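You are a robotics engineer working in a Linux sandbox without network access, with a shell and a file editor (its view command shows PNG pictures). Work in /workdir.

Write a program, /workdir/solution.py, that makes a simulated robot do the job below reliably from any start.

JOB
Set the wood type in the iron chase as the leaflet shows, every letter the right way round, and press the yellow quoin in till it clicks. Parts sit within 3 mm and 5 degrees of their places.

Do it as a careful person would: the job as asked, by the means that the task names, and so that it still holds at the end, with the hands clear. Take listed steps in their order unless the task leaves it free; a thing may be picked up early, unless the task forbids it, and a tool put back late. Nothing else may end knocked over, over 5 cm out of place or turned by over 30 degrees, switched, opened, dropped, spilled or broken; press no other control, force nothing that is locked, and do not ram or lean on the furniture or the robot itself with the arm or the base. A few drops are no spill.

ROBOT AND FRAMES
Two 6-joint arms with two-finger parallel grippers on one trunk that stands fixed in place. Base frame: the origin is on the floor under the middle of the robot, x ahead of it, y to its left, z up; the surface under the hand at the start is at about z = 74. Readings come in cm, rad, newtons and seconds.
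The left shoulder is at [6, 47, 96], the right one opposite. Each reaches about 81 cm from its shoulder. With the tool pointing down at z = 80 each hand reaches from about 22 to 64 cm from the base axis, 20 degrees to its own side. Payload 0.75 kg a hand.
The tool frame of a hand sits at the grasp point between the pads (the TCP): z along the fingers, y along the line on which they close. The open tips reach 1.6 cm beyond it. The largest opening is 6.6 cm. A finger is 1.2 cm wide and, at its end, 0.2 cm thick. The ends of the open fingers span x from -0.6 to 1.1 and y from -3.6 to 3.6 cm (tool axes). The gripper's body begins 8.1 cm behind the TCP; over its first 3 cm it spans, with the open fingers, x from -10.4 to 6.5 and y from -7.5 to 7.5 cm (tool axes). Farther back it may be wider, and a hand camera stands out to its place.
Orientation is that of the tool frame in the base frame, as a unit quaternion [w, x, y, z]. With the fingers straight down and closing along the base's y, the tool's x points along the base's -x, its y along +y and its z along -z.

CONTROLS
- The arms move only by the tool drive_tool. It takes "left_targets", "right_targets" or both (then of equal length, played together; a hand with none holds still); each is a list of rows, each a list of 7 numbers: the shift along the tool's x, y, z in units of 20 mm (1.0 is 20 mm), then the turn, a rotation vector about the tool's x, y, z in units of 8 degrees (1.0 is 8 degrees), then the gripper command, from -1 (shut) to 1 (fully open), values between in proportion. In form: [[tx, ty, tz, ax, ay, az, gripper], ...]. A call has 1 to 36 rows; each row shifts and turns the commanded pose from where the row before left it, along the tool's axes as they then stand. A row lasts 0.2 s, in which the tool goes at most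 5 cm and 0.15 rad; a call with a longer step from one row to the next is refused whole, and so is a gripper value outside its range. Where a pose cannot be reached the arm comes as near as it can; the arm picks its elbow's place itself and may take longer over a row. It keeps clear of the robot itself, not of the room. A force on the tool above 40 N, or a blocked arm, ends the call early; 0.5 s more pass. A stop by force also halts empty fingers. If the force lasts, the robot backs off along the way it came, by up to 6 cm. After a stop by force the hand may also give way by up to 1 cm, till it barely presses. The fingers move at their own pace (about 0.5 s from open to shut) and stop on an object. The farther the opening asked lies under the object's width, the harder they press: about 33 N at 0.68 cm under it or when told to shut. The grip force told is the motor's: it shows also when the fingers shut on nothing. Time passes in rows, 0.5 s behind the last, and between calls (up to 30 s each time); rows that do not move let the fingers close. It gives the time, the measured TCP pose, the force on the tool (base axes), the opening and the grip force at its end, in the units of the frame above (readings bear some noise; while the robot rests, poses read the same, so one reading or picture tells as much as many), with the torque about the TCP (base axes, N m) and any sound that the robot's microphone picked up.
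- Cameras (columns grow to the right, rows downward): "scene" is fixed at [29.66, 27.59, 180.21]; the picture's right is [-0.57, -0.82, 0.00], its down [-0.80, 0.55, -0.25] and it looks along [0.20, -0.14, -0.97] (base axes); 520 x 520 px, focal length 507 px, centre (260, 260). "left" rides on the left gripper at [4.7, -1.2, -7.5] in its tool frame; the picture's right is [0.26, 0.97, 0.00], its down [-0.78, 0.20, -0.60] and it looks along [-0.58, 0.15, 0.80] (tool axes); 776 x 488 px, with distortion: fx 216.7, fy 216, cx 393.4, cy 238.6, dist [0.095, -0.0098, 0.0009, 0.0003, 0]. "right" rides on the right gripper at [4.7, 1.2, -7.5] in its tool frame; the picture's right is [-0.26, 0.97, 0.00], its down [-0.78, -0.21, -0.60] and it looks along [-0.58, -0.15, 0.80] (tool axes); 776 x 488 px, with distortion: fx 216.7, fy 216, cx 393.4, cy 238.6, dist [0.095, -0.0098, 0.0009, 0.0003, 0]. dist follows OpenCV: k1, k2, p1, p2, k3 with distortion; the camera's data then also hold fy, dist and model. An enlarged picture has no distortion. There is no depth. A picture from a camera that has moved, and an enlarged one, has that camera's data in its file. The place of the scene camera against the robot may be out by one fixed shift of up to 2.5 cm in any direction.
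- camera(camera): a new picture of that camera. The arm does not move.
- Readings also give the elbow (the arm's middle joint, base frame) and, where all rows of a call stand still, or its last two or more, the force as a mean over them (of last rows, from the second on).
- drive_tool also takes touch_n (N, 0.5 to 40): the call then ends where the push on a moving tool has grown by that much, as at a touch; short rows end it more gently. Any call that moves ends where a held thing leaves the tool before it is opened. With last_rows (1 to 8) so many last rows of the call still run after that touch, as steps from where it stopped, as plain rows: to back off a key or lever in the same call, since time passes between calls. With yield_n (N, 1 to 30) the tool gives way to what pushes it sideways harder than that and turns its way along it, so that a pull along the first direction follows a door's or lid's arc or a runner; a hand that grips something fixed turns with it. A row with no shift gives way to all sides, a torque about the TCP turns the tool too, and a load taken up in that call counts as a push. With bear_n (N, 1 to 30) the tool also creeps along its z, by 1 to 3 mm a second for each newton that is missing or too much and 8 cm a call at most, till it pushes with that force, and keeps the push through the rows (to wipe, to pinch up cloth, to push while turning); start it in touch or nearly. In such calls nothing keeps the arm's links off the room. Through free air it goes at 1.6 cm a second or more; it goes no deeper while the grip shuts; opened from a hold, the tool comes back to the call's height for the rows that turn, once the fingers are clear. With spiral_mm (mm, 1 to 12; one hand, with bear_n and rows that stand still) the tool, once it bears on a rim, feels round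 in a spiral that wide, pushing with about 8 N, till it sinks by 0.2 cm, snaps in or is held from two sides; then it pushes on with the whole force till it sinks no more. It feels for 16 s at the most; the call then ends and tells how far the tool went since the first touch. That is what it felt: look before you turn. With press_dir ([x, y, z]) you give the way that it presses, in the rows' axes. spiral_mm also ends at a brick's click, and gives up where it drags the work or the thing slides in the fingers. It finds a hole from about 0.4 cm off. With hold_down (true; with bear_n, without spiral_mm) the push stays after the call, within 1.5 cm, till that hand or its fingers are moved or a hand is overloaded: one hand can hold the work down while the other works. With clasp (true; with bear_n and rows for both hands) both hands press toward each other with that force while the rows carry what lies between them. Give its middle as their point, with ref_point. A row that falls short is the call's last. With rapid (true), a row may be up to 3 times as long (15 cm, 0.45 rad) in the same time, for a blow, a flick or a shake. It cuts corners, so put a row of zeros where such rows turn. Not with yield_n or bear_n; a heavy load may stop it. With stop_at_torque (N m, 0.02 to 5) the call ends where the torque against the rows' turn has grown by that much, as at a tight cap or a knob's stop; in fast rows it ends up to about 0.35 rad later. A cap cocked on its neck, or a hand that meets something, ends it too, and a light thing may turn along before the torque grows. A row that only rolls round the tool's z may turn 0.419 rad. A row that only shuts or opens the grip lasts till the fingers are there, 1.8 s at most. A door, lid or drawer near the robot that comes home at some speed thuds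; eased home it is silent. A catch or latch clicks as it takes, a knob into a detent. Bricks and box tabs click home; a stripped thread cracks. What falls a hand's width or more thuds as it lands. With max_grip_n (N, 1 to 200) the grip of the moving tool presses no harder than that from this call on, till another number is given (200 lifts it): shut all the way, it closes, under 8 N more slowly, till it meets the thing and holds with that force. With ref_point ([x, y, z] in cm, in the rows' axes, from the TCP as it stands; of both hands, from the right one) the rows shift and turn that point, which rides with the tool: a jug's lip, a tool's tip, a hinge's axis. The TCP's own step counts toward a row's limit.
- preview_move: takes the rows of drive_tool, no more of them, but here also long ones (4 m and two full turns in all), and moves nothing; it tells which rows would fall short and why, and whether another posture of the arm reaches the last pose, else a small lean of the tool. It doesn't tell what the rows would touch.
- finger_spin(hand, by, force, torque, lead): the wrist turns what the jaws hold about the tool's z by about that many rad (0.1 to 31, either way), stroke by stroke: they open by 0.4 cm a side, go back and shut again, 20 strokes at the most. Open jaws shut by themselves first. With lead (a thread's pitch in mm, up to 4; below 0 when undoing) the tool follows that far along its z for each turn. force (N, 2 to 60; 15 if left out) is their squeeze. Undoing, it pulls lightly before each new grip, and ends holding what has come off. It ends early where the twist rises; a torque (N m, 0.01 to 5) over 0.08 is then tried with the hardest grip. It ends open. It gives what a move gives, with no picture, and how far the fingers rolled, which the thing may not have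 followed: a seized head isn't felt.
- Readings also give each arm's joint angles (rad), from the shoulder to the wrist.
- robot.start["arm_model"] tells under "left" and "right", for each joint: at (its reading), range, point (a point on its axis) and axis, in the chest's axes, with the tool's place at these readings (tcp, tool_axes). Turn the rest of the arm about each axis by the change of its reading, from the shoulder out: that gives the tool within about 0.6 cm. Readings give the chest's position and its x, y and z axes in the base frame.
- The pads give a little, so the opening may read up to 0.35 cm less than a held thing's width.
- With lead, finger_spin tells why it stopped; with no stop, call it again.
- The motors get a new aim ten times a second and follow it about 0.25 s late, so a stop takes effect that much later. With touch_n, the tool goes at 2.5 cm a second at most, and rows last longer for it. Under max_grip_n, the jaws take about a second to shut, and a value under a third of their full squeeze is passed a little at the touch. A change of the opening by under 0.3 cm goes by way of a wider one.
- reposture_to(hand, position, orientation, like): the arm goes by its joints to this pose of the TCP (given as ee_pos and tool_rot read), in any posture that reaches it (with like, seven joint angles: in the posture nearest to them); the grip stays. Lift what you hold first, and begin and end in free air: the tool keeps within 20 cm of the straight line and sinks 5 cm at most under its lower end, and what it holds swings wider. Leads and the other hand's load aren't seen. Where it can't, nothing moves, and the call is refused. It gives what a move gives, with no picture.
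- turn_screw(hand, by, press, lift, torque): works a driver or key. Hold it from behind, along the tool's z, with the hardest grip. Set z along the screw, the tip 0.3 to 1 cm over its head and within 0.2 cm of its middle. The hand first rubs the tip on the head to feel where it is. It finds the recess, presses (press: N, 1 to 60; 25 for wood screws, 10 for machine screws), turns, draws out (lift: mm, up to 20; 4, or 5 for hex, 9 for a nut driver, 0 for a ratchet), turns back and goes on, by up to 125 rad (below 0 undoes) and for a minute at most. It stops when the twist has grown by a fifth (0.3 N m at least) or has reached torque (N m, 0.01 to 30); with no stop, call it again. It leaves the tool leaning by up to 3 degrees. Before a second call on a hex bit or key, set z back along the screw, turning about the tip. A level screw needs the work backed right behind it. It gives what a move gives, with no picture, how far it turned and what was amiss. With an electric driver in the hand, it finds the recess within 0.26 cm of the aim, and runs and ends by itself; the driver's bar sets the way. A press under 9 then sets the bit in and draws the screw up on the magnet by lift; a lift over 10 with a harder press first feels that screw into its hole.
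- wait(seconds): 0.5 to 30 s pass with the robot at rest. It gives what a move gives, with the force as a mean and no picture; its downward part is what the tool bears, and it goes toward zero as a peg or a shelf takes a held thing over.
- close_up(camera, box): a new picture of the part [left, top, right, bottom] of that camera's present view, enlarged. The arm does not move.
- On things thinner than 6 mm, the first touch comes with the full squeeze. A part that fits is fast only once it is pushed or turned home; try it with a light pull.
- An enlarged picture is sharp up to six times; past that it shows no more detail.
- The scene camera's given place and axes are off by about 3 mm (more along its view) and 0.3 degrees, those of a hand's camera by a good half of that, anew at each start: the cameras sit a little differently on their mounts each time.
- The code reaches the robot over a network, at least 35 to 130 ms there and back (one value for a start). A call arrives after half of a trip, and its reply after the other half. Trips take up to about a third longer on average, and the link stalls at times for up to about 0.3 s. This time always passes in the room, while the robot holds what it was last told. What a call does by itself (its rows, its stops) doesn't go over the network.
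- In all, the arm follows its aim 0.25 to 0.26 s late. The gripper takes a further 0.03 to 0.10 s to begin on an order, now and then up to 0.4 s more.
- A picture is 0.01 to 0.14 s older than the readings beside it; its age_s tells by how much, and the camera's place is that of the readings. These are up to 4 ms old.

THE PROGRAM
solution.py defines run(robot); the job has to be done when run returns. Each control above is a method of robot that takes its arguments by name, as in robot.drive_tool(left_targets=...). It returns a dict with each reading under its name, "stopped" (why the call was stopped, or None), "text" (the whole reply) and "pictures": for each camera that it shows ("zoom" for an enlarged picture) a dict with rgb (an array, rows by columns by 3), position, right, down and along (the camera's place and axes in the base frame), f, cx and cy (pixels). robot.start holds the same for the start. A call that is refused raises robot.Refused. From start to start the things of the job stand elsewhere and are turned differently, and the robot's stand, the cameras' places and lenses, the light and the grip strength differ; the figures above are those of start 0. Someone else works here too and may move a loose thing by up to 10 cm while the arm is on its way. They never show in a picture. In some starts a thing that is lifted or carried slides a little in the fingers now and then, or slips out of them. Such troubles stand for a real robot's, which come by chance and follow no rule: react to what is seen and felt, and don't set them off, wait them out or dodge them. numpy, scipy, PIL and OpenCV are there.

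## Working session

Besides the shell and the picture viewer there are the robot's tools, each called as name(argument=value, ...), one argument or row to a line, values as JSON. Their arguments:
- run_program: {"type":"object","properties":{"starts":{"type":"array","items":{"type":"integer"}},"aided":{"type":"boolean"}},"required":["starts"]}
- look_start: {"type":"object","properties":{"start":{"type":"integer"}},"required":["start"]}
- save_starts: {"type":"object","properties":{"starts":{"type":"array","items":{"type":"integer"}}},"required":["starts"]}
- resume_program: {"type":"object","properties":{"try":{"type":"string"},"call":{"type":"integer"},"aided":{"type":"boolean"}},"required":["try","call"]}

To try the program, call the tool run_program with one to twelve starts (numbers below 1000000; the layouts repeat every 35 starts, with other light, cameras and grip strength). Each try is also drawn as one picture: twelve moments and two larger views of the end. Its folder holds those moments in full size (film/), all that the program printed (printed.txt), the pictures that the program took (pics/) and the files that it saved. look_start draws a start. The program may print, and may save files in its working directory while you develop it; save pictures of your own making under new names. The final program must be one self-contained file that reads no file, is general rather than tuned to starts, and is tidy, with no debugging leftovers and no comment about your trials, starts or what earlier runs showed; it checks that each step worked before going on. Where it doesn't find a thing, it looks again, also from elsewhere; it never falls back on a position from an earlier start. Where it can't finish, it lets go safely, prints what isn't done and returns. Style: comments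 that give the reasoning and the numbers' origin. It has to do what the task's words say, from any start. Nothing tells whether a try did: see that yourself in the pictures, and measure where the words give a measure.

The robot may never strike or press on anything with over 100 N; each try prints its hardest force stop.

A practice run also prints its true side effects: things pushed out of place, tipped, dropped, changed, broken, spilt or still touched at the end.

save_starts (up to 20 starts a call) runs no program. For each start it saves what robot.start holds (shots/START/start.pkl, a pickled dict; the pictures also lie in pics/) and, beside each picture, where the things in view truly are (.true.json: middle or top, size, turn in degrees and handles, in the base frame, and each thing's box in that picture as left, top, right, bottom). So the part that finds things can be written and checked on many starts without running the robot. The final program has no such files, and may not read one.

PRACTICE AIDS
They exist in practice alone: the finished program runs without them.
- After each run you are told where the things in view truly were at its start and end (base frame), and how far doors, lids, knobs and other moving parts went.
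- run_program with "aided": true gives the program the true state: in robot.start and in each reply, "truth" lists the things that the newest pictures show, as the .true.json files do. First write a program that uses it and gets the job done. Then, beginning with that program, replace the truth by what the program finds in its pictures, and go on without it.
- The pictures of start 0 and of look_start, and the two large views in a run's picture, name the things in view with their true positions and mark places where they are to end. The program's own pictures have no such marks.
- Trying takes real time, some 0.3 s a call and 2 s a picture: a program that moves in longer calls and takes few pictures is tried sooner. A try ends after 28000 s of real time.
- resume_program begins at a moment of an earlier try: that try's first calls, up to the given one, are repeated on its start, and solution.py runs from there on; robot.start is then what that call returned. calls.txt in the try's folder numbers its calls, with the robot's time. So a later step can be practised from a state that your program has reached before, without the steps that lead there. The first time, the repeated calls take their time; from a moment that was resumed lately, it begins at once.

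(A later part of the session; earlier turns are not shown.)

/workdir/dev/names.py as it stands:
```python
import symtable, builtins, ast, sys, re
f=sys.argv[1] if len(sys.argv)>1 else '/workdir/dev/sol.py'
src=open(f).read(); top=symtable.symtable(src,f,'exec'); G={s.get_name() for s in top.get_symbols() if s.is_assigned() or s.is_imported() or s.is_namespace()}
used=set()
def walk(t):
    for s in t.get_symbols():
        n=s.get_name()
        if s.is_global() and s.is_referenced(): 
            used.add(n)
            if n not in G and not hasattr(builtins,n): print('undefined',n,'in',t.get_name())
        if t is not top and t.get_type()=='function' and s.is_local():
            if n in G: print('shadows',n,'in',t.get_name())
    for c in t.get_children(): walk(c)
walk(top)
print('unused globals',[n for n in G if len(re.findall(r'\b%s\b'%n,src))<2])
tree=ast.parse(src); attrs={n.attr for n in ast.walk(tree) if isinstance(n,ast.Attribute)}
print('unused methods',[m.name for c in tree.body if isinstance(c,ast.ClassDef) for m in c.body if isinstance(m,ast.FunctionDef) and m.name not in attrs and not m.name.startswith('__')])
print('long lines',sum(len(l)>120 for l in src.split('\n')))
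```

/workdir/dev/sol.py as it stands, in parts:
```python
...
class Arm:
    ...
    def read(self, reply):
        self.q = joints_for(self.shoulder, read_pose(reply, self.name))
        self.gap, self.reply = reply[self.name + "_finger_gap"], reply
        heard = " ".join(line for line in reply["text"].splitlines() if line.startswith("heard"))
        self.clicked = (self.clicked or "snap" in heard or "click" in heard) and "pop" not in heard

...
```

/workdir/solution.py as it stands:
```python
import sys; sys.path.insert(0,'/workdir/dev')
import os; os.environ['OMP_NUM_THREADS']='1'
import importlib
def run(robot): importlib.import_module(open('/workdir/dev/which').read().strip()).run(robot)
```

```bash
cd /workdir; ls; cat dev/which; wc -l dev/sol.py solution.py; ls runs | tail -20; cat build.sh
```

```text
build.sh
dev
pics
runs
shots
solution.py
src
start0
x7
  2475 dev/sol.py
     4 solution.py
  2479 total
037_start232
038_start232
039_start103
039_start104
039_start110
039_start114
039_start119
039_start134
039_start151
039_start222
039_start232
039_start26
039_start55
039_start58
040_start0
040_start134
040_start2
040_start3
040_start6
040_start7
#!/bin/bash
cd /workdir; cat src/[a-z]_*.py > dev/sol.py
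```

```bash
cd /workdir; for d in runs/040_start*; do echo $d; grep -E "ROLL|NOW|REREAD" $d/log.txt | head -8; done
```

```text
runs/040_start0
  85 ROLL inf
  85 NOW qu(-14.28 -3.77 0.55 y5.4 t0.0)
runs/040_start134
  88 ROLL inf
  88 NOW qu(-13.20 0.55 0.55 y1.4 t0.0)
runs/040_start2
  97 ROLL inf
  97 NOW qu(-16.60 -0.05 0.55 y-0.5 t0.0)
  97 ROLL 0.5828162872254348
 121 NOW qu(-16.01 -0.01 0.55 y-0.6 t0.0)
runs/040_start3
  89 ROLL 3.7632468747289805
 113 NOW qu(-15.91 2.49 0.80 y-67.8 t90.0)
 113 ROLL 1.6358345099847311
 141 NOW qu(-16.75 2.53 0.80 y-89.2 t90.0)
 155 REREAD qu(-16.72 2.53 0.78 y-106.3 t90.2) 0.92 -> qu(-16.72 2.53 0.78 y-103.2 t90.1~) 0.9271523178807947
runs/040_start6
  91 ROLL inf
  91 NOW st(-16.51 21.55 0.57 y0.0 t0.0)
runs/040_start7
  81 ROLL inf
  81 NOW st(-16.57 -21.53 0.57 y0.1 t0.0)
```

```bash
cd /workdir; ./build.sh; cp solution.py dev/wrapper_current.py; cp dev/sol.py solution.py; python3 dev/names.py; python3 -c "import ast;ast.parse(open('solution.py').read())"; grep -nE "open\(|pickle|truth|import " solution.py
```

```text
shadows a in turn_between
shadows side in prism
shadows a in prism
shadows a in __init__
shadows name in __init__
undefined self in top
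undefined T in top
shadows name in __init__
shadows side in finger_rings
shadows side in build_finger
shadows side in fingers
shadows side in hand_outline
shadows side in clip_loop
shadows a in __init__
shadows a in summit
shadows kind in __init__
shadows kind in stencils
shadows side in genexpr
shadows a in spins
shadows kind in match_block
shadows kind in match_bar
shadows kind in bar_spots
shadows name in __init__
shadows a in send
shadows kind in missing
shadows kind in surplus
shadows kind in detect
shadows kind in fitted
shadows kind in list_holds
shadows side in awkward_holds
shadows kind in resting_places
shadows side in __init__
shadows kind in __init__
shadows kind in way_in
unused globals []
unused methods []
long lines 0
15:import itertools
17:import cv2
18:import numpy as np
19:from scipy.spatial.transform import Rotation
```

run_program(
  starts=[234,235,236,237,238,239,240,241,242,243,244,245],
)

```text
start 234: the program ran to its end; ended at 1146 s after 587 calls; force stops 0; side effects: none; picture: runs/041_start234/film.png
truly, at the start (base frame, cm): letter m block middle [43.8, -34.4, 75.2], turned 14.0 degrees; letter e block middle [60.6, -21.3, 75.7], turned 90.0 degrees; letter r block middle [44.1, 25.8, 76.1], turned 94.0 degrees; letter r block middle [38.6, -12.7, 76.1], turned -5.0 degrees; letter y block middle [56.2, -13.1, 76.1], turned -19.0 degrees; spacing strip middle [35.6, 0.7, 75.5], turned 84.0 degrees; star ornament middle [68.0, -17.6, 75.2], turned -12.0 degrees; letter a block middle [45.8, -17.1, 76.1], turned -31.0 degrees; letter n block middle [54.8, -27.7, 75.7], turned -69.0 degrees; letter d block middle [63.6, 19.2, 75.2], turned 179.0 degrees; star ornament middle [64.8, 10.3, 75.2], turned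 151.0 degrees; spacing strip middle [31.5, -16.0, 75.5], turned -90.0 degrees; letter b block middle [31.8, 12.5, 76.1], turned 17.0 degrees; letter r block middle [46.6, -24.2, 76.1], turned 138.0 degrees; letter i block middle [58.6, -8.1, 76.1], turned -82.0 degrees; letter g block middle [59.0, 32.5, 76.1], turned -3.0 degrees
truly, at the end (base frame, cm): letter m block middle [54.1, -0.7, 76.4], turned -90.0 degrees; letter e block middle [54.1, 2.8, 76.4], turned -90.0 degrees; letter r block middle [54.1, 8.7, 76.4], turned -90.0 degrees; letter r block middle [54.1, 5.7, 76.4], turned -90.0 degrees; letter y block middle [54.1, 11.8, 76.4], turned -90.0 degrees; spacing strip middle [51.6, 5.3, 75.8], turned 90.0 degrees; star ornament middle [49.0, 11.8, 76.4], turned 90.0 degrees; letter a block middle [49.0, 2.3, 76.4], turned -90.0 degrees; letter n block middle [49.0, 5.7, 76.4], turned 90.0 degrees; letter d block middle [49.0, 8.7, 76.4], turned -90.0 degrees; star ornament middle [49.0, -1.2, 76.4], turned 180.0 degrees; spacing strip middle [46.5, 5.3, 75.8], turned -90.0 degrees; letter b block middle [43.9, -1.5, 76.4], turned -90.0 degrees; letter r block middle [43.9, 1.5, 76.4], turned -90.0 degrees; letter i block middle [43.9, 3.8, 76.4], turned -90.0 degrees; letter g block middle [43.9, 6.1, 76.4], turned -90.0 degrees
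Setback: the fingers didn't get down beside D
Done: the type is set and the quoin has clicked.

start 235: the program ran to its end; ended at 1016 s after 525 calls; force stops 0; side effects: none; picture: runs/041_start235/film.png
truly, at the start (base frame, cm): letter m block middle [34.7, -3.3, 76.1], turned 84.0 degrees; letter e block middle [39.6, -9.5, 76.1], turned -79.0 degrees; letter r block middle [50.1, 38.4, 76.1], turned 13.0 degrees; letter r block middle [45.8, -5.0, 76.1], turned -105.0 degrees; letter y block middle [60.9, 9.3, 75.7], turned 62.0 degrees; spacing strip middle [31.5, 37.0, 75.5], turned -90.0 degrees; star ornament middle [60.4, -4.0, 75.8], turned 140.0 degrees; letter a block middle [47.9, -18.9, 75.6], turned -128.0 degrees; letter n block middle [38.4, -22.8, 75.2], turned 41.0 degrees; letter d block middle [36.3, 42.9, 76.1], turned -13.0 degrees; star ornament middle [55.8, 31.7, 76.1], turned 95.0 degrees; spacing strip middle [30.7, -18.0, 75.4], turned 78.0 degrees; letter b block middle [41.9, 29.8, 76.1], turned -156.0 degrees; letter r block middle [51.7, 0.8, 76.1], turned 126.0 degrees; letter i block middle [63.7, 26.4, 75.2], turned 120.0 degrees; letter g block middle [49.5, 54.7, 75.2], turned 130.0 degrees
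truly, at the end (base frame, cm): letter m block middle [54.1, 9.3, 76.4], turned -90.0 degrees; letter e block middle [54.1, 12.9, 76.4], turned -90.0 degrees; letter r block middle [43.9, 11.5, 76.4], turned -90.0 degrees; letter r block middle [54.1, 18.7, 76.4], turned -90.0 degrees; letter y block middle [54.1, 21.9, 76.4], turned -90.0 degrees; spacing strip middle [51.5, 15.3, 75.8], turned 90.0 degrees; star ornament middle [49.0, 21.9, 76.4], turned 90.0 degrees; letter a block middle [49.0, 12.3, 76.4], turned -90.0 degrees; letter n block middle [49.0, 15.7, 76.4], turned 90.0 degrees; letter d block middle [49.0, 18.7, 76.4], turned -90.0 degrees; star ornament middle [49.0, 8.8, 76.4], turned -90.0 degrees; spacing strip middle [46.4, 15.3, 75.8], turned 90.0 degrees; letter b block middle [43.9, 8.6, 76.4], turned -90.0 degrees; letter r block middle [54.1, 15.7, 76.4], turned -90.0 degrees; letter i block middle [43.9, 13.8, 76.4], turned 90.0 degrees; letter g block middle [43.9, 16.2, 76.4], turned -90.0 degrees
Done: the type is set and the quoin has clicked.

start 236: the program ran to its end; ended at 1013 s after 514 calls; force stops 0; side effects: none; picture: runs/041_start236/film.png
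truly, at the start (base frame, cm): letter m block middle [48.4, -29.5, 76.1], turned -103.0 degrees; letter e block middle [40.0, -37.1, 75.2], turned -53.0 degrees; letter r block middle [55.9, 4.5, 75.6], turned 6.0 degrees; letter r block middle [34.9, -13.9, 76.1], turned -109.0 degrees; letter y block middle [45.8, 21.7, 76.1], turned 133.0 degrees; spacing strip middle [26.5, 22.0, 75.5], turned -90.0 degrees; star ornament middle [39.6, -29.1, 76.1], turned 88.0 degrees; letter a block middle [46.4, -39.7, 75.2], turned 112.0 degrees; letter n block middle [39.7, -23.7, 76.1], turned -59.0 degrees; letter d block middle [52.9, 32.3, 76.1], turned 94.0 degrees; star ornament middle [58.6, 16.1, 75.2], turned -111.0 degrees; spacing strip middle [26.5, -21.0, 75.5], turned -90.0 degrees; letter b block middle [47.2, 29.3, 76.1], turned -64.0 degrees; letter r block middle [55.6, -27.5, 75.7], turned -92.0 degrees; letter i block middle [52.4, 38.8, 75.2], turned 74.0 degrees; letter g block middle [31.1, 37.5, 75.2], turned -115.0 degrees
truly, at the end (base frame, cm): letter m block middle [49.1, -5.7, 76.4], turned -90.0 degrees; letter e block middle [49.1, -2.2, 76.4], turned -90.0 degrees; letter r block middle [49.1, 0.7, 76.4], turned -90.0 degrees; letter r block middle [49.1, 3.7, 76.4], turned -90.0 degrees; letter y block middle [49.1, 6.8, 76.4], turned -90.0 degrees; spacing strip middle [46.5, 0.3, 75.8], turned -90.0 degrees; star ornament middle [44.0, 6.8, 76.4], turned 90.0 degrees; letter a block middle [44.0, -2.7, 76.4], turned -90.0 degrees; letter n block middle [44.0, 0.7, 76.4], turned -90.0 degrees; letter d block middle [44.0, 3.7, 76.4], turned -90.0 degrees; star ornament middle [44.0, -6.2, 76.4], turned 180.0 degrees; spacing strip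 middle [41.4, 0.3, 75.8], turned 90.0 degrees; letter b block middle [38.8, -6.5, 76.4], turned -90.0 degrees; letter r block middle [38.8, -3.5, 76.4], turned -90.0 degrees; letter i block middle [38.8, -1.2, 76.4], turned -90.0 degrees; letter g block middle [38.9, 1.1, 76.4], turned -90.0 degrees
Setback: something has been moved near A
Done: the type is set and the quoin has clicked.

start 237: the program ran to its end; ended at 1022 s after 515 calls; force stops 0; side effects: none; picture: runs/041_start237/film.png
truly, at the start (base frame, cm): letter m block middle [54.7, -28.6, 75.6], turned -29.0 degrees; letter e block middle [41.4, -24.9, 76.1], turned -36.0 degrees; letter r block middle [44.5, 44.7, 75.2], turned -72.0 degrees; letter r block middle [47.9, -32.0, 75.2], turned -150.0 degrees; letter y block middle [60.8, -10.3, 75.7], turned -64.0 degrees; spacing strip middle [31.5, 27.0, 75.5], turned -90.0 degrees; star ornament middle [44.9, -8.1, 76.1], turned -104.0 degrees; letter a block middle [47.1, -23.1, 76.1], turned 154.0 degrees; letter n block middle [63.3, -16.1, 75.2], turned 5.0 degrees; letter d block middle [56.1, 37.0, 76.1], turned -49.0 degrees; star ornament middle [48.7, 30.9, 76.1], turned 176.0 degrees; spacing strip middle [31.5, -16.0, 75.5], turned -90.0 degrees; letter b block middle [60.9, 21.4, 75.7], turned -74.0 degrees; letter r block middle [39.6, -36.0, 75.2], turned 116.0 degrees; letter i block middle [45.1, 24.8, 76.1], turned -74.0 degrees; letter g block middle [29.9, 43.3, 75.2], turned 31.0 degrees
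truly, at the end (base frame, cm): letter m block middle [54.1, -0.7, 76.4], turned -90.0 degrees; letter e block middle [54.1, 2.9, 76.4], turned -90.0 degrees; letter r block middle [54.1, 8.7, 76.4], turned -90.0 degrees; letter r block middle [54.1, 5.7, 76.4], turned -90.0 degrees; letter y block middle [54.1, 11.9, 76.4], turned -90.0 degrees; spacing strip middle [51.5, 5.3, 75.8], turned -90.0 degrees; star ornament middle [49.0, -1.2, 76.4], turned -90.0 degrees; letter a block middle [49.0, 2.3, 76.4], turned -90.0 degrees; letter n block middle [49.0, 5.7, 76.4], turned 90.0 degrees; letter d block middle [49.0, 8.7, 76.4], turned -90.0 degrees; star ornament middle [49.0, 11.8, 76.4], turned 0.0 degrees; spacing strip middle [46.4, 5.4, 75.8], turned -90.0 degrees; letter b block middle [43.9, -1.5, 76.4], turned -90.0 degrees; letter r block middle [43.9, 1.5, 76.4], turned -90.0 degrees; letter i block middle [43.9, 3.8, 76.4], turned 90.0 degrees; letter g block middle [43.9, 6.1, 76.4], turned -90.0 degrees
Setback: something has been moved near N
Done: the type is set and the quoin has clicked.

start 238: the program ran to its end; ended at 1174 s after 625 calls; force stops 2, the hardest at 40 N; side effects: none; picture: runs/041_start238/film.png
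truly, at the start (base frame, cm): letter m block middle [61.5, 10.7, 75.6], turned 70.0 degrees; letter e block middle [63.1, 23.9, 75.2], turned -23.0 degrees; letter r block middle [30.6, 52.7, 75.2], turned -158.0 degrees; letter r block middle [51.9, 1.9, 76.1], turned 156.0 degrees; letter y block middle [56.1, 30.7, 76.1], turned -14.0 degrees; spacing strip middle [31.5, 37.0, 75.5], turned -90.0 degrees; star ornament middle [44.7, -13.0, 76.1], turned 119.0 degrees; letter a block middle [51.0, -11.6, 76.1], turned 76.0 degrees; letter n block middle [62.7, -8.0, 75.2], turned 171.0 degrees; letter d block middle [55.5, 42.7, 76.1], turned -1.0 degrees; star ornament middle [62.4, 36.9, 75.2], turned 94.0 degrees; spacing strip middle [32.6, -17.6, 75.4], turned 103.0 degrees; letter b block middle [62.2, 17.7, 75.2], turned 101.0 degrees; letter r block middle [30.9, 2.1, 76.1], turned 10.0 degrees; letter i block middle [55.2, 50.2, 75.2], turned 141.0 degrees; letter g block middle [29.0, 10.4, 76.1], turned -179.0 degrees
truly, at the end (base frame, cm): letter m block middle [54.1, 9.3, 76.4], turned -90.0 degrees; letter e block middle [54.1, 12.8, 76.4], turned -90.0 degrees; letter r block middle [43.9, 11.5, 76.4], turned -90.0 degrees; letter r block middle [54.1, 15.7, 76.4], turned -90.0 degrees; letter y block middle [54.1, 21.9, 76.4], turned -90.0 degrees; spacing strip middle [51.6, 15.4, 75.8], turned 90.0 degrees; star ornament middle [49.0, 21.9, 76.4], turned 90.0 degrees; letter a block middle [49.0, 12.3, 76.4], turned -90.0 degrees; letter n block middle [49.0, 15.7, 76.4], turned -90.0 degrees; letter d block middle [49.0, 18.7, 76.4], turned -90.0 degrees; star ornament middle [49.0, 8.8, 76.4], turned -90.0 degrees; spacing strip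 middle [46.5, 15.3, 75.8], turned 90.0 degrees; letter b block middle [43.9, 8.5, 76.4], turned -90.0 degrees; letter r block middle [54.1, 18.7, 76.4], turned -90.0 degrees; letter i block middle [43.9, 13.8, 76.4], turned 90.0 degrees; letter g block middle [43.9, 16.1, 76.4], turned -90.0 degrees
Setback: the quoin isn't where it was
Setback: stopped in row 4 (left hand): the force on the tool passed its limit at 40 N (the readings are from after the stop); the commanded pose is now the measured one
Setback: no grasp is left on quoin
Setback: stopped in row 4 (left hand): the force on the tool passed its limit at 40 N (the readings are from after the stop); the commanded pose is now the measured one
Setback: the quoin isn't where it was
Done: the type is set and the quoin has clicked.

start 239: the program ran to its end; ended at 1193 s after 590 calls; force stops 0; side effects: none; picture: runs/041_start239/film.png
truly, at the start (base frame, cm): letter m block middle [57.9, -31.2, 75.2], turned 144.0 degrees; letter e block middle [51.6, -39.2, 76.1], turned -50.0 degrees; letter r block middle [58.2, -9.7, 75.2], turned 134.0 degrees; letter r block middle [55.5, -23.8, 75.8], turned 155.0 degrees; letter y block middle [34.2, 17.0, 76.1], turned -161.0 degrees; spacing strip middle [28.7, 14.8, 75.5], turned 87.0 degrees; star ornament middle [35.1, -25.4, 76.1], turned -154.0 degrees; letter a block middle [48.9, -45.8, 75.2], turned -167.0 degrees; letter n block middle [47.9, -33.9, 76.1], turned -86.0 degrees; letter d block middle [53.6, 8.8, 76.1], turned 163.0 degrees; star ornament middle [40.9, 5.5, 76.1], turned -15.0 degrees; spacing strip middle [28.8, -29.0, 75.5], turned -85.0 degrees; letter b block middle [47.6, 5.7, 76.1], turned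 -88.0 degrees; letter r block middle [41.1, -46.1, 75.2], turned -84.0 degrees; letter i block middle [40.3, 21.1, 76.1], turned 177.0 degrees; letter g block middle [49.2, 30.9, 75.2], turned 76.0 degrees
truly, at the end (base frame, cm): letter m block middle [49.1, -15.4, 76.4], turned -90.0 degrees; letter e block middle [49.1, -11.8, 76.4], turned -90.0 degrees; letter r block middle [49.1, -5.9, 76.4], turned -90.0 degrees; letter r block middle [49.1, -8.9, 76.4], turned -90.0 degrees; letter y block middle [49.1, -2.8, 76.4], turned -90.0 degrees; spacing strip middle [41.4, -9.3, 75.8], turned 90.0 degrees; star ornament middle [44.0, -15.8, 76.4], turned 0.0 degrees; letter a block middle [44.0, -12.3, 76.4], turned -90.0 degrees; letter n block middle [44.0, -8.9, 76.4], turned 90.0 degrees; letter d block middle [44.0, -5.9, 76.4], turned -90.0 degrees; star ornament middle [44.0, -2.8, 76.4], turned -90.0 degrees; spacing strip middle [46.5, -9.4, 75.8], turned -90.0 degrees; letter b block middle [38.8, -16.1, 76.4], turned -90.0 degrees; letter r block middle [38.9, -13.1, 76.4], turned -90.0 degrees; letter i block middle [38.9, -10.8, 76.4], turned 90.0 degrees; letter g block middle [38.9, -8.5, 76.4], turned -90.0 degrees
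Setback: the fingers didn't get down beside H
Done: the type is set and the quoin has clicked.

start 240: the program ran to its end; ended at 3757 s after 1759 calls; force stops 0; side effects: none; picture: runs/041_start240/film.png
truly, at the start (base frame, cm): letter m block middle [46.5, -12.4, 76.1], turned 157.0 degrees; letter e block middle [35.9, 11.3, 76.1], turned 90.0 degrees; letter r block middle [58.5, 36.1, 76.1], turned -76.0 degrees; letter r block middle [53.5, -8.2, 76.1], turned -87.0 degrees; letter y block middle [35.4, -0.1, 76.1], turned 177.0 degrees; spacing strip middle [31.0, 34.2, 75.5], turned 94.0 degrees; star ornament middle [60.3, -13.0, 75.8], turned -154.0 degrees; letter a block middle [38.9, -24.1, 76.1], turned -93.0 degrees; letter n block middle [44.8, -34.4, 75.2], turned -78.0 degrees; letter d block middle [62.8, 27.6, 75.2], turned -94.0 degrees; star ornament middle [51.2, 47.1, 75.2], turned -56.0 degrees; spacing strip middle [31.0, -21.0, 75.5], turned -93.0 degrees; letter b block middle [48.5, 29.4, 76.1], turned 85.0 degrees; letter r block middle [53.5, -28.0, 75.6], turned 92.0 degrees; letter i block middle [61.3, 6.7, 74.8], turned 179.0 degrees; letter g block middle [43.2, 29.7, 76.1], turned -28.0 degrees
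truly, at the end (base frame, cm): letter m block middle [54.1, -0.7, 76.4], turned -90.0 degrees; letter e block middle [54.1, 2.9, 76.4], turned -90.0 degrees; letter r block middle [54.1, 8.7, 76.4], turned -90.0 degrees; letter r block middle [54.1, 5.7, 76.4], turned -90.0 degrees; letter y block middle [54.1, 11.9, 76.4], turned -90.0 degrees; spacing strip middle [46.4, 5.3, 75.8], turned -90.0 degrees; star ornament middle [49.0, -1.2, 76.4], turned -180.0 degrees; letter a block middle [49.0, 2.3, 76.4], turned -90.0 degrees; letter n block middle [49.0, 5.7, 76.4], turned 90.0 degrees; letter d block middle [49.0, 8.7, 76.4], turned -90.0 degrees; star ornament middle [49.0, 11.9, 76.4], turned -90.0 degrees; spacing strip middle [51.5, 5.4, 75.8], turned -90.0 degrees; letter b block middle [43.9, -1.4, 76.4], turned -90.0 degrees; letter r block middle [43.9, 1.5, 76.4], turned -90.0 degrees; letter i block middle [43.9, 3.8, 76.4], turned 90.0 degrees; letter g block middle [43.9, 6.2, 76.4], turned -90.0 degrees
Setback: I isn't where it was
Setback: I isn't where it was
Setback: I isn't where it was
Setback: I isn't where it was
Setback: I isn't where it was
Setback: I isn't where it was
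Setback: I isn't where it was
Setback: I isn't where it was
Setback: I isn't where it was
Setback: I isn't where it was
Setback: I isn't where it was
Setback: I isn't where it was
Setback: I isn't where it was
Setback: I isn't where it was
Setback: I isn't where it was
Setback: I doesn't keep its place
Done: the type is set and the quoin has clicked.

start 241: the program ran to its end; ended at 1047 s after 553 calls; force stops 0; side effects: none; picture: runs/041_start241/film.png
truly, at the start (base frame, cm): letter m block middle [42.5, 1.4, 76.1], turned 74.0 degrees; letter e block middle [36.0, 24.2, 76.1], turned -171.0 degrees; letter r block middle [30.9, 49.6, 75.6], turned 156.0 degrees; letter r block middle [60.3, -2.5, 75.8], turned -99.0 degrees; letter y block middle [36.2, 46.7, 76.1], turned 174.0 degrees; spacing strip middle [38.0, 35.9, 75.5], turned 146.0 degrees; star ornament middle [42.1, -11.8, 76.1], turned -108.0 degrees; letter a block middle [58.1, -7.3, 76.1], turned 5.0 degrees; letter n block middle [29.7, 17.9, 76.1], turned -73.0 degrees; letter d block middle [57.0, 57.3, 75.2], turned -21.0 degrees; star ornament middle [58.9, 31.4, 76.1], turned 131.0 degrees; spacing strip middle [31.5, -6.0, 75.5], turned -90.0 degrees; letter b block middle [63.1, 18.2, 75.2], turned -102.0 degrees; letter r block middle [52.7, -13.0, 76.1], turned -60.0 degrees; letter i block middle [62.6, 3.3, 75.2], turned 173.0 degrees; letter g block middle [54.3, 43.5, 76.1], turned -18.0 degrees
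truly, at the end (base frame, cm): letter m block middle [54.1, 9.3, 76.4], turned -90.0 degrees; letter e block middle [54.1, 12.9, 76.4], turned -90.0 degrees; letter r block middle [43.9, 11.5, 76.4], turned -90.0 degrees; letter r block middle [54.1, 15.7, 76.4], turned -90.0 degrees; letter y block middle [54.1, 21.9, 76.4], turned -90.0 degrees; spacing strip middle [51.6, 15.3, 75.8], turned 90.0 degrees; star ornament middle [49.0, 21.8, 76.4], turned 180.0 degrees; letter a block middle [49.0, 12.3, 76.4], turned -90.0 degrees; letter n block middle [49.0, 15.7, 76.4], turned -90.0 degrees; letter d block middle [49.0, 18.7, 76.4], turned -90.0 degrees; star ornament middle [49.0, 8.8, 76.4], turned -90.0 degrees; spacing strip middle [46.5, 15.3, 75.8], turned -90.0 degrees; letter b block middle [43.9, 8.6, 76.4], turned -90.0 degrees; letter r block middle [54.1, 18.7, 76.4], turned -90.0 degrees; letter i block middle [43.9, 13.8, 76.4], turned 90.0 degrees; letter g block middle [43.9, 16.2, 76.4], turned -90.0 degrees
Setback: the fingers didn't get down beside strip
Done: the type is set and the quoin has clicked.

start 242: the program ran to its end; ended at 1062 s after 571 calls; force stops 0; side effects: none; picture: runs/041_start242/film.png
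truly, at the start (base frame, cm): letter m block middle [46.0, -32.4, 75.8], turned -72.0 degrees; letter e block middle [35.9, -3.1, 76.1], turned 88.0 degrees; letter r block middle [62.9, 8.0, 75.2], turned 79.0 degrees; letter r block middle [37.8, -27.5, 76.1], turned -6.0 degrees; letter y block middle [61.1, -4.3, 75.7], turned -123.0 degrees; spacing strip middle [39.6, 23.3, 75.5], turned 26.0 degrees; star ornament middle [45.0, -38.7, 75.2], turned -84.0 degrees; letter a block middle [50.0, -21.4, 76.1], turned 103.0 degrees; letter n block middle [53.5, -33.9, 75.2], turned 86.0 degrees; letter d block middle [58.5, 16.2, 76.1], turned -87.0 degrees; star ornament middle [63.0, 27.4, 75.2], turned 72.0 degrees; spacing strip middle [31.5, -21.0, 75.5], turned -90.0 degrees; letter b block middle [31.7, 35.8, 75.2], turned 91.0 degrees; letter r block middle [40.2, -20.3, 76.1], turned -166.0 degrees; letter i block middle [44.6, 39.7, 75.2], turned 101.0 degrees; letter g block middle [51.0, 36.6, 75.2], turned -72.0 degrees
truly, at the end (base frame, cm): letter m block middle [54.0, -5.4, 76.4], turned -90.0 degrees; letter e block middle [54.0, -1.8, 76.4], turned -90.0 degrees; letter r block middle [54.0, 4.0, 76.4], turned -90.0 degrees; letter r block middle [43.8, -3.2, 76.4], turned -90.0 degrees; letter y block middle [54.0, 7.2, 76.4], turned -90.0 degrees; spacing strip middle [51.5, 0.6, 75.8], turned 90.0 degrees; star ornament middle [48.9, -5.9, 76.4], turned -180.0 degrees; letter a block middle [48.9, -2.4, 76.4], turned -90.0 degrees; letter n block middle [48.9, 1.0, 76.4], turned -90.0 degrees; letter d block middle [48.9, 4.0, 76.4], turned -90.0 degrees; star ornament middle [48.9, 7.1, 76.4], turned 90.0 degrees; spacing strip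 middle [46.4, 0.6, 75.8], turned 90.0 degrees; letter b block middle [43.8, -6.2, 76.4], turned -90.0 degrees; letter r block middle [54.0, 1.0, 76.4], turned -90.0 degrees; letter i block middle [43.8, -0.9, 76.4], turned -90.0 degrees; letter g block middle [43.8, 1.5, 76.4], turned -90.0 degrees
Setback: the fingers didn't get down beside E
Setback: stopped in row 14 (left hand): the held thing left the tool; the commanded pose is now the measured one
Done: the type is set and the quoin has clicked.

start 243: the program ran to its end; ended at 939 s after 478 calls; force stops 0; side effects: none; picture: runs/041_start243/film.png
truly, at the start (base frame, cm): letter m block middle [48.4, -20.5, 76.1], turned -156.0 degrees; letter e block middle [41.9, -28.5, 76.1], turned -167.0 degrees; letter r block middle [33.0, 14.8, 76.1], turned 48.0 degrees; letter r block middle [59.2, -13.5, 75.2], turned -120.0 degrees; letter y block middle [59.1, 16.8, 75.2], turned -115.0 degrees; spacing strip middle [26.5, 22.0, 75.5], turned -90.0 degrees; star ornament middle [27.6, -33.3, 75.2], turned -90.0 degrees; letter a block middle [40.3, -39.1, 75.2], turned -86.0 degrees; letter n block middle [41.3, -13.2, 76.1], turned -144.0 degrees; letter d block middle [30.5, 7.9, 76.1], turned 11.0 degrees; star ornament middle [57.1, 5.7, 75.2], turned 151.0 degrees; spacing strip middle [31.9, -26.6, 75.5], turned -89.0 degrees; letter b block middle [27.5, 40.5, 75.2], turned -27.0 degrees; letter r block middle [56.0, -6.4, 75.6], turned -177.0 degrees; letter i block middle [35.8, 28.9, 76.1], turned -32.0 degrees; letter g block middle [43.1, 39.5, 75.2], turned -121.0 degrees
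truly, at the end (base frame, cm): letter m block middle [49.0, -5.6, 76.4], turned -90.0 degrees; letter e block middle [49.0, -2.1, 76.4], turned -90.0 degrees; letter r block middle [49.0, 3.8, 76.4], turned -90.0 degrees; letter r block middle [38.8, -3.4, 76.4], turned -90.0 degrees; letter y block middle [49.0, 7.0, 76.4], turned -90.0 degrees; spacing strip middle [46.5, 0.4, 75.8], turned -90.0 degrees; star ornament middle [43.9, 7.0, 76.4], turned -180.0 degrees; letter a block middle [43.9, -2.6, 76.4], turned -90.0 degrees; letter n block middle [43.9, 0.8, 76.4], turned 90.0 degrees; letter d block middle [43.9, 3.8, 76.4], turned -90.0 degrees; star ornament middle [43.9, -6.1, 76.4], turned 90.0 degrees; spacing strip middle [41.4, 0.4, 75.8], turned 90.0 degrees; letter b block middle [38.8, -6.4, 76.4], turned -90.0 degrees; letter r block middle [49.0, 0.8, 76.4], turned -90.0 degrees; letter i block middle [38.8, -1.1, 76.4], turned 90.0 degrees; letter g block middle [38.8, 1.2, 76.4], turned -90.0 degrees
Setback: E isn't where it was
Done: the type is set and the quoin has clicked.

start 244: the program ran to its end; ended at 1004 s after 562 calls; force stops 0; side effects: none; picture: runs/041_start244/film.png
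truly, at the start (base frame, cm): letter m block middle [61.0, -11.6, 75.7], turned -49.0 degrees; letter e block middle [49.4, -1.3, 76.1], turned 177.0 degrees; letter r block middle [57.3, 28.6, 76.1], turned -163.0 degrees; letter r block middle [29.2, 13.2, 76.1], turned -1.0 degrees; letter y block middle [36.9, 34.7, 76.1], turned -98.0 degrees; spacing strip middle [31.5, 37.0, 75.5], turned -90.0 degrees; star ornament middle [44.6, -2.9, 76.1], turned 17.0 degrees; letter a block middle [41.2, -21.6, 75.2], turned 108.0 degrees; letter n block middle [49.2, -19.0, 75.2], turned -38.0 degrees; letter d block middle [42.5, 43.7, 76.1], turned 50.0 degrees; star ornament middle [62.4, 38.2, 75.2], turned -173.0 degrees; spacing strip middle [30.2, -17.3, 75.4], turned -86.0 degrees; letter b block middle [52.9, 44.6, 76.1], turned -53.0 degrees; letter r block middle [62.9, 23.2, 75.2], turned -5.0 degrees; letter i block middle [38.5, -0.1, 76.1], turned -93.0 degrees; letter g block middle [37.0, 28.6, 76.1], turned -156.0 degrees
truly, at the end (base frame, cm): letter m block middle [54.0, 9.4, 76.4], turned -90.0 degrees; letter e block middle [54.0, 12.9, 76.4], turned -90.0 degrees; letter r block middle [54.0, 15.8, 76.4], turned -90.0 degrees; letter r block middle [43.8, 11.6, 76.4], turned -90.0 degrees; letter y block middle [54.0, 22.0, 76.4], turned -90.0 degrees; spacing strip middle [51.5, 15.4, 75.8], turned -90.0 degrees; star ornament middle [48.9, 8.9, 76.4], turned 90.0 degrees; letter a block middle [48.9, 12.4, 76.4], turned -90.0 degrees; letter n block middle [48.9, 15.8, 76.4], turned -90.0 degrees; letter d block middle [48.9, 18.8, 76.4], turned -90.0 degrees; star ornament middle [48.9, 22.0, 76.4], turned 180.0 degrees; spacing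 strip middle [46.4, 15.4, 75.8], turned -90.0 degrees; letter b block middle [43.8, 8.6, 76.4], turned -90.0 degrees; letter r block middle [54.0, 18.8, 76.4], turned -90.0 degrees; letter i block middle [43.8, 13.9, 76.4], turned 89.0 degrees; letter g block middle [43.8, 16.3, 76.4], turned -90.0 degrees
Setback: M isn't where it was
Setback: the fingers didn't get down beside strip
Done: the type is set and the quoin has clicked.

start 245: the program ran to its end; ended at 1417 s after 754 calls; force stops 0; side effects: none; picture: runs/041_start245/film.png
truly, at the start (base frame, cm): letter m block middle [51.3, -5.3, 76.1], turned -65.0 degrees; letter e block middle [69.0, -11.8, 75.2], turned 88.0 degrees; letter r block middle [61.6, 27.0, 76.1], turned -8.0 degrees; letter r block middle [41.3, -14.6, 76.1], turned 131.0 degrees; letter y block middle [66.3, 43.0, 75.2], turned 89.0 degrees; spacing strip middle [48.4, 39.1, 75.5], turned 160.0 degrees; star ornament middle [48.1, -15.0, 76.1], turned -151.0 degrees; letter a block middle [47.6, -28.7, 75.2], turned 155.0 degrees; letter n block middle [66.7, -17.0, 75.6], turned 71.0 degrees; letter d block middle [41.6, 48.3, 75.2], turned 156.0 degrees; star ornament middle [66.7, 19.6, 75.2], turned 88.0 degrees; spacing strip middle [36.5, -11.0, 75.5], turned -90.0 degrees; letter b block middle [41.6, -5.4, 76.1], turned 49.0 degrees; letter r block middle [55.7, -30.8, 75.2], turned 57.0 degrees; letter i block middle [37.7, 30.0, 76.1], turned -169.0 degrees; letter g block middle [32.6, 49.9, 75.2], turned 139.0 degrees
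truly, at the end (base frame, cm): letter m block middle [59.1, 4.3, 76.4], turned -90.0 degrees; letter e block middle [59.1, 7.9, 76.4], turned -90.0 degrees; letter r block middle [59.1, 10.7, 76.4], turned -90.0 degrees; letter r block middle [59.1, 13.7, 76.4], turned -90.0 degrees; letter y block middle [59.1, 17.0, 76.4], turned -90.0 degrees; spacing strip middle [51.5, 10.3, 75.8], turned -90.0 degrees; star ornament middle [54.0, 16.9, 76.4], turned 0.0 degrees; letter a block middle [54.0, 7.3, 76.4], turned -90.0 degrees; letter n block middle [54.0, 10.7, 76.4], turned 90.0 degrees; letter d block middle [54.0, 13.7, 76.4], turned -90.0 degrees; star ornament middle [54.0, 3.8, 76.4], turned 90.0 degrees; spacing strip middle [56.6, 10.3, 75.8], turned -90.0 degrees; letter b block middle [48.9, 3.6, 76.4], turned -90.0 degrees; letter r block middle [48.9, 6.5, 76.4], turned -90.0 degrees; letter i block middle [48.9, 8.8, 76.4], turned 90.0 degrees; letter g block middle [48.9, 11.2, 76.4], turned -90.0 degrees
Setback: the fingers didn't get down beside R
Setback: H isn't where it was
Done: the type is set and the quoin has clicked.
```

```bash
cd /workdir; cp dev/sol.py dev/final_041.py; cat dev/ends.py; python3 dev/ends.py 041
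```

```text
import sys,glob,json,re
from PIL import Image, ImageDraw
ds=sorted(sum((glob.glob('/workdir/runs/%s*'%p) for p in sys.argv[1:]),[]))
n=len(ds); cols=4 if n>6 else 3; S=400
o=Image.new('RGB',(cols*S,((n+cols-1)//cols)*S))
for k,d in enumerate(ds):
    fs=sorted(glob.glob(d+'/pics/*.png'),key=lambda f:int(re.findall(r'(\d+)_',f.split('/')[-1])[0]))
    last=max(i for i,f in enumerate(fs) if f.endswith('scene.png'))
    f=fs[min(last+1,len(fs)-1)]
    im=Image.open(f).convert('RGB').resize((S,S),Image.LANCZOS); ImageDraw.Draw(im).text((4,4),d.split('/')[-1]+' '+f.split('/')[-1],fill=(255,255,0))
    o.paste(im,((k%cols)*S,(k//cols)*S))
o.save('/tmp/a.png')
```

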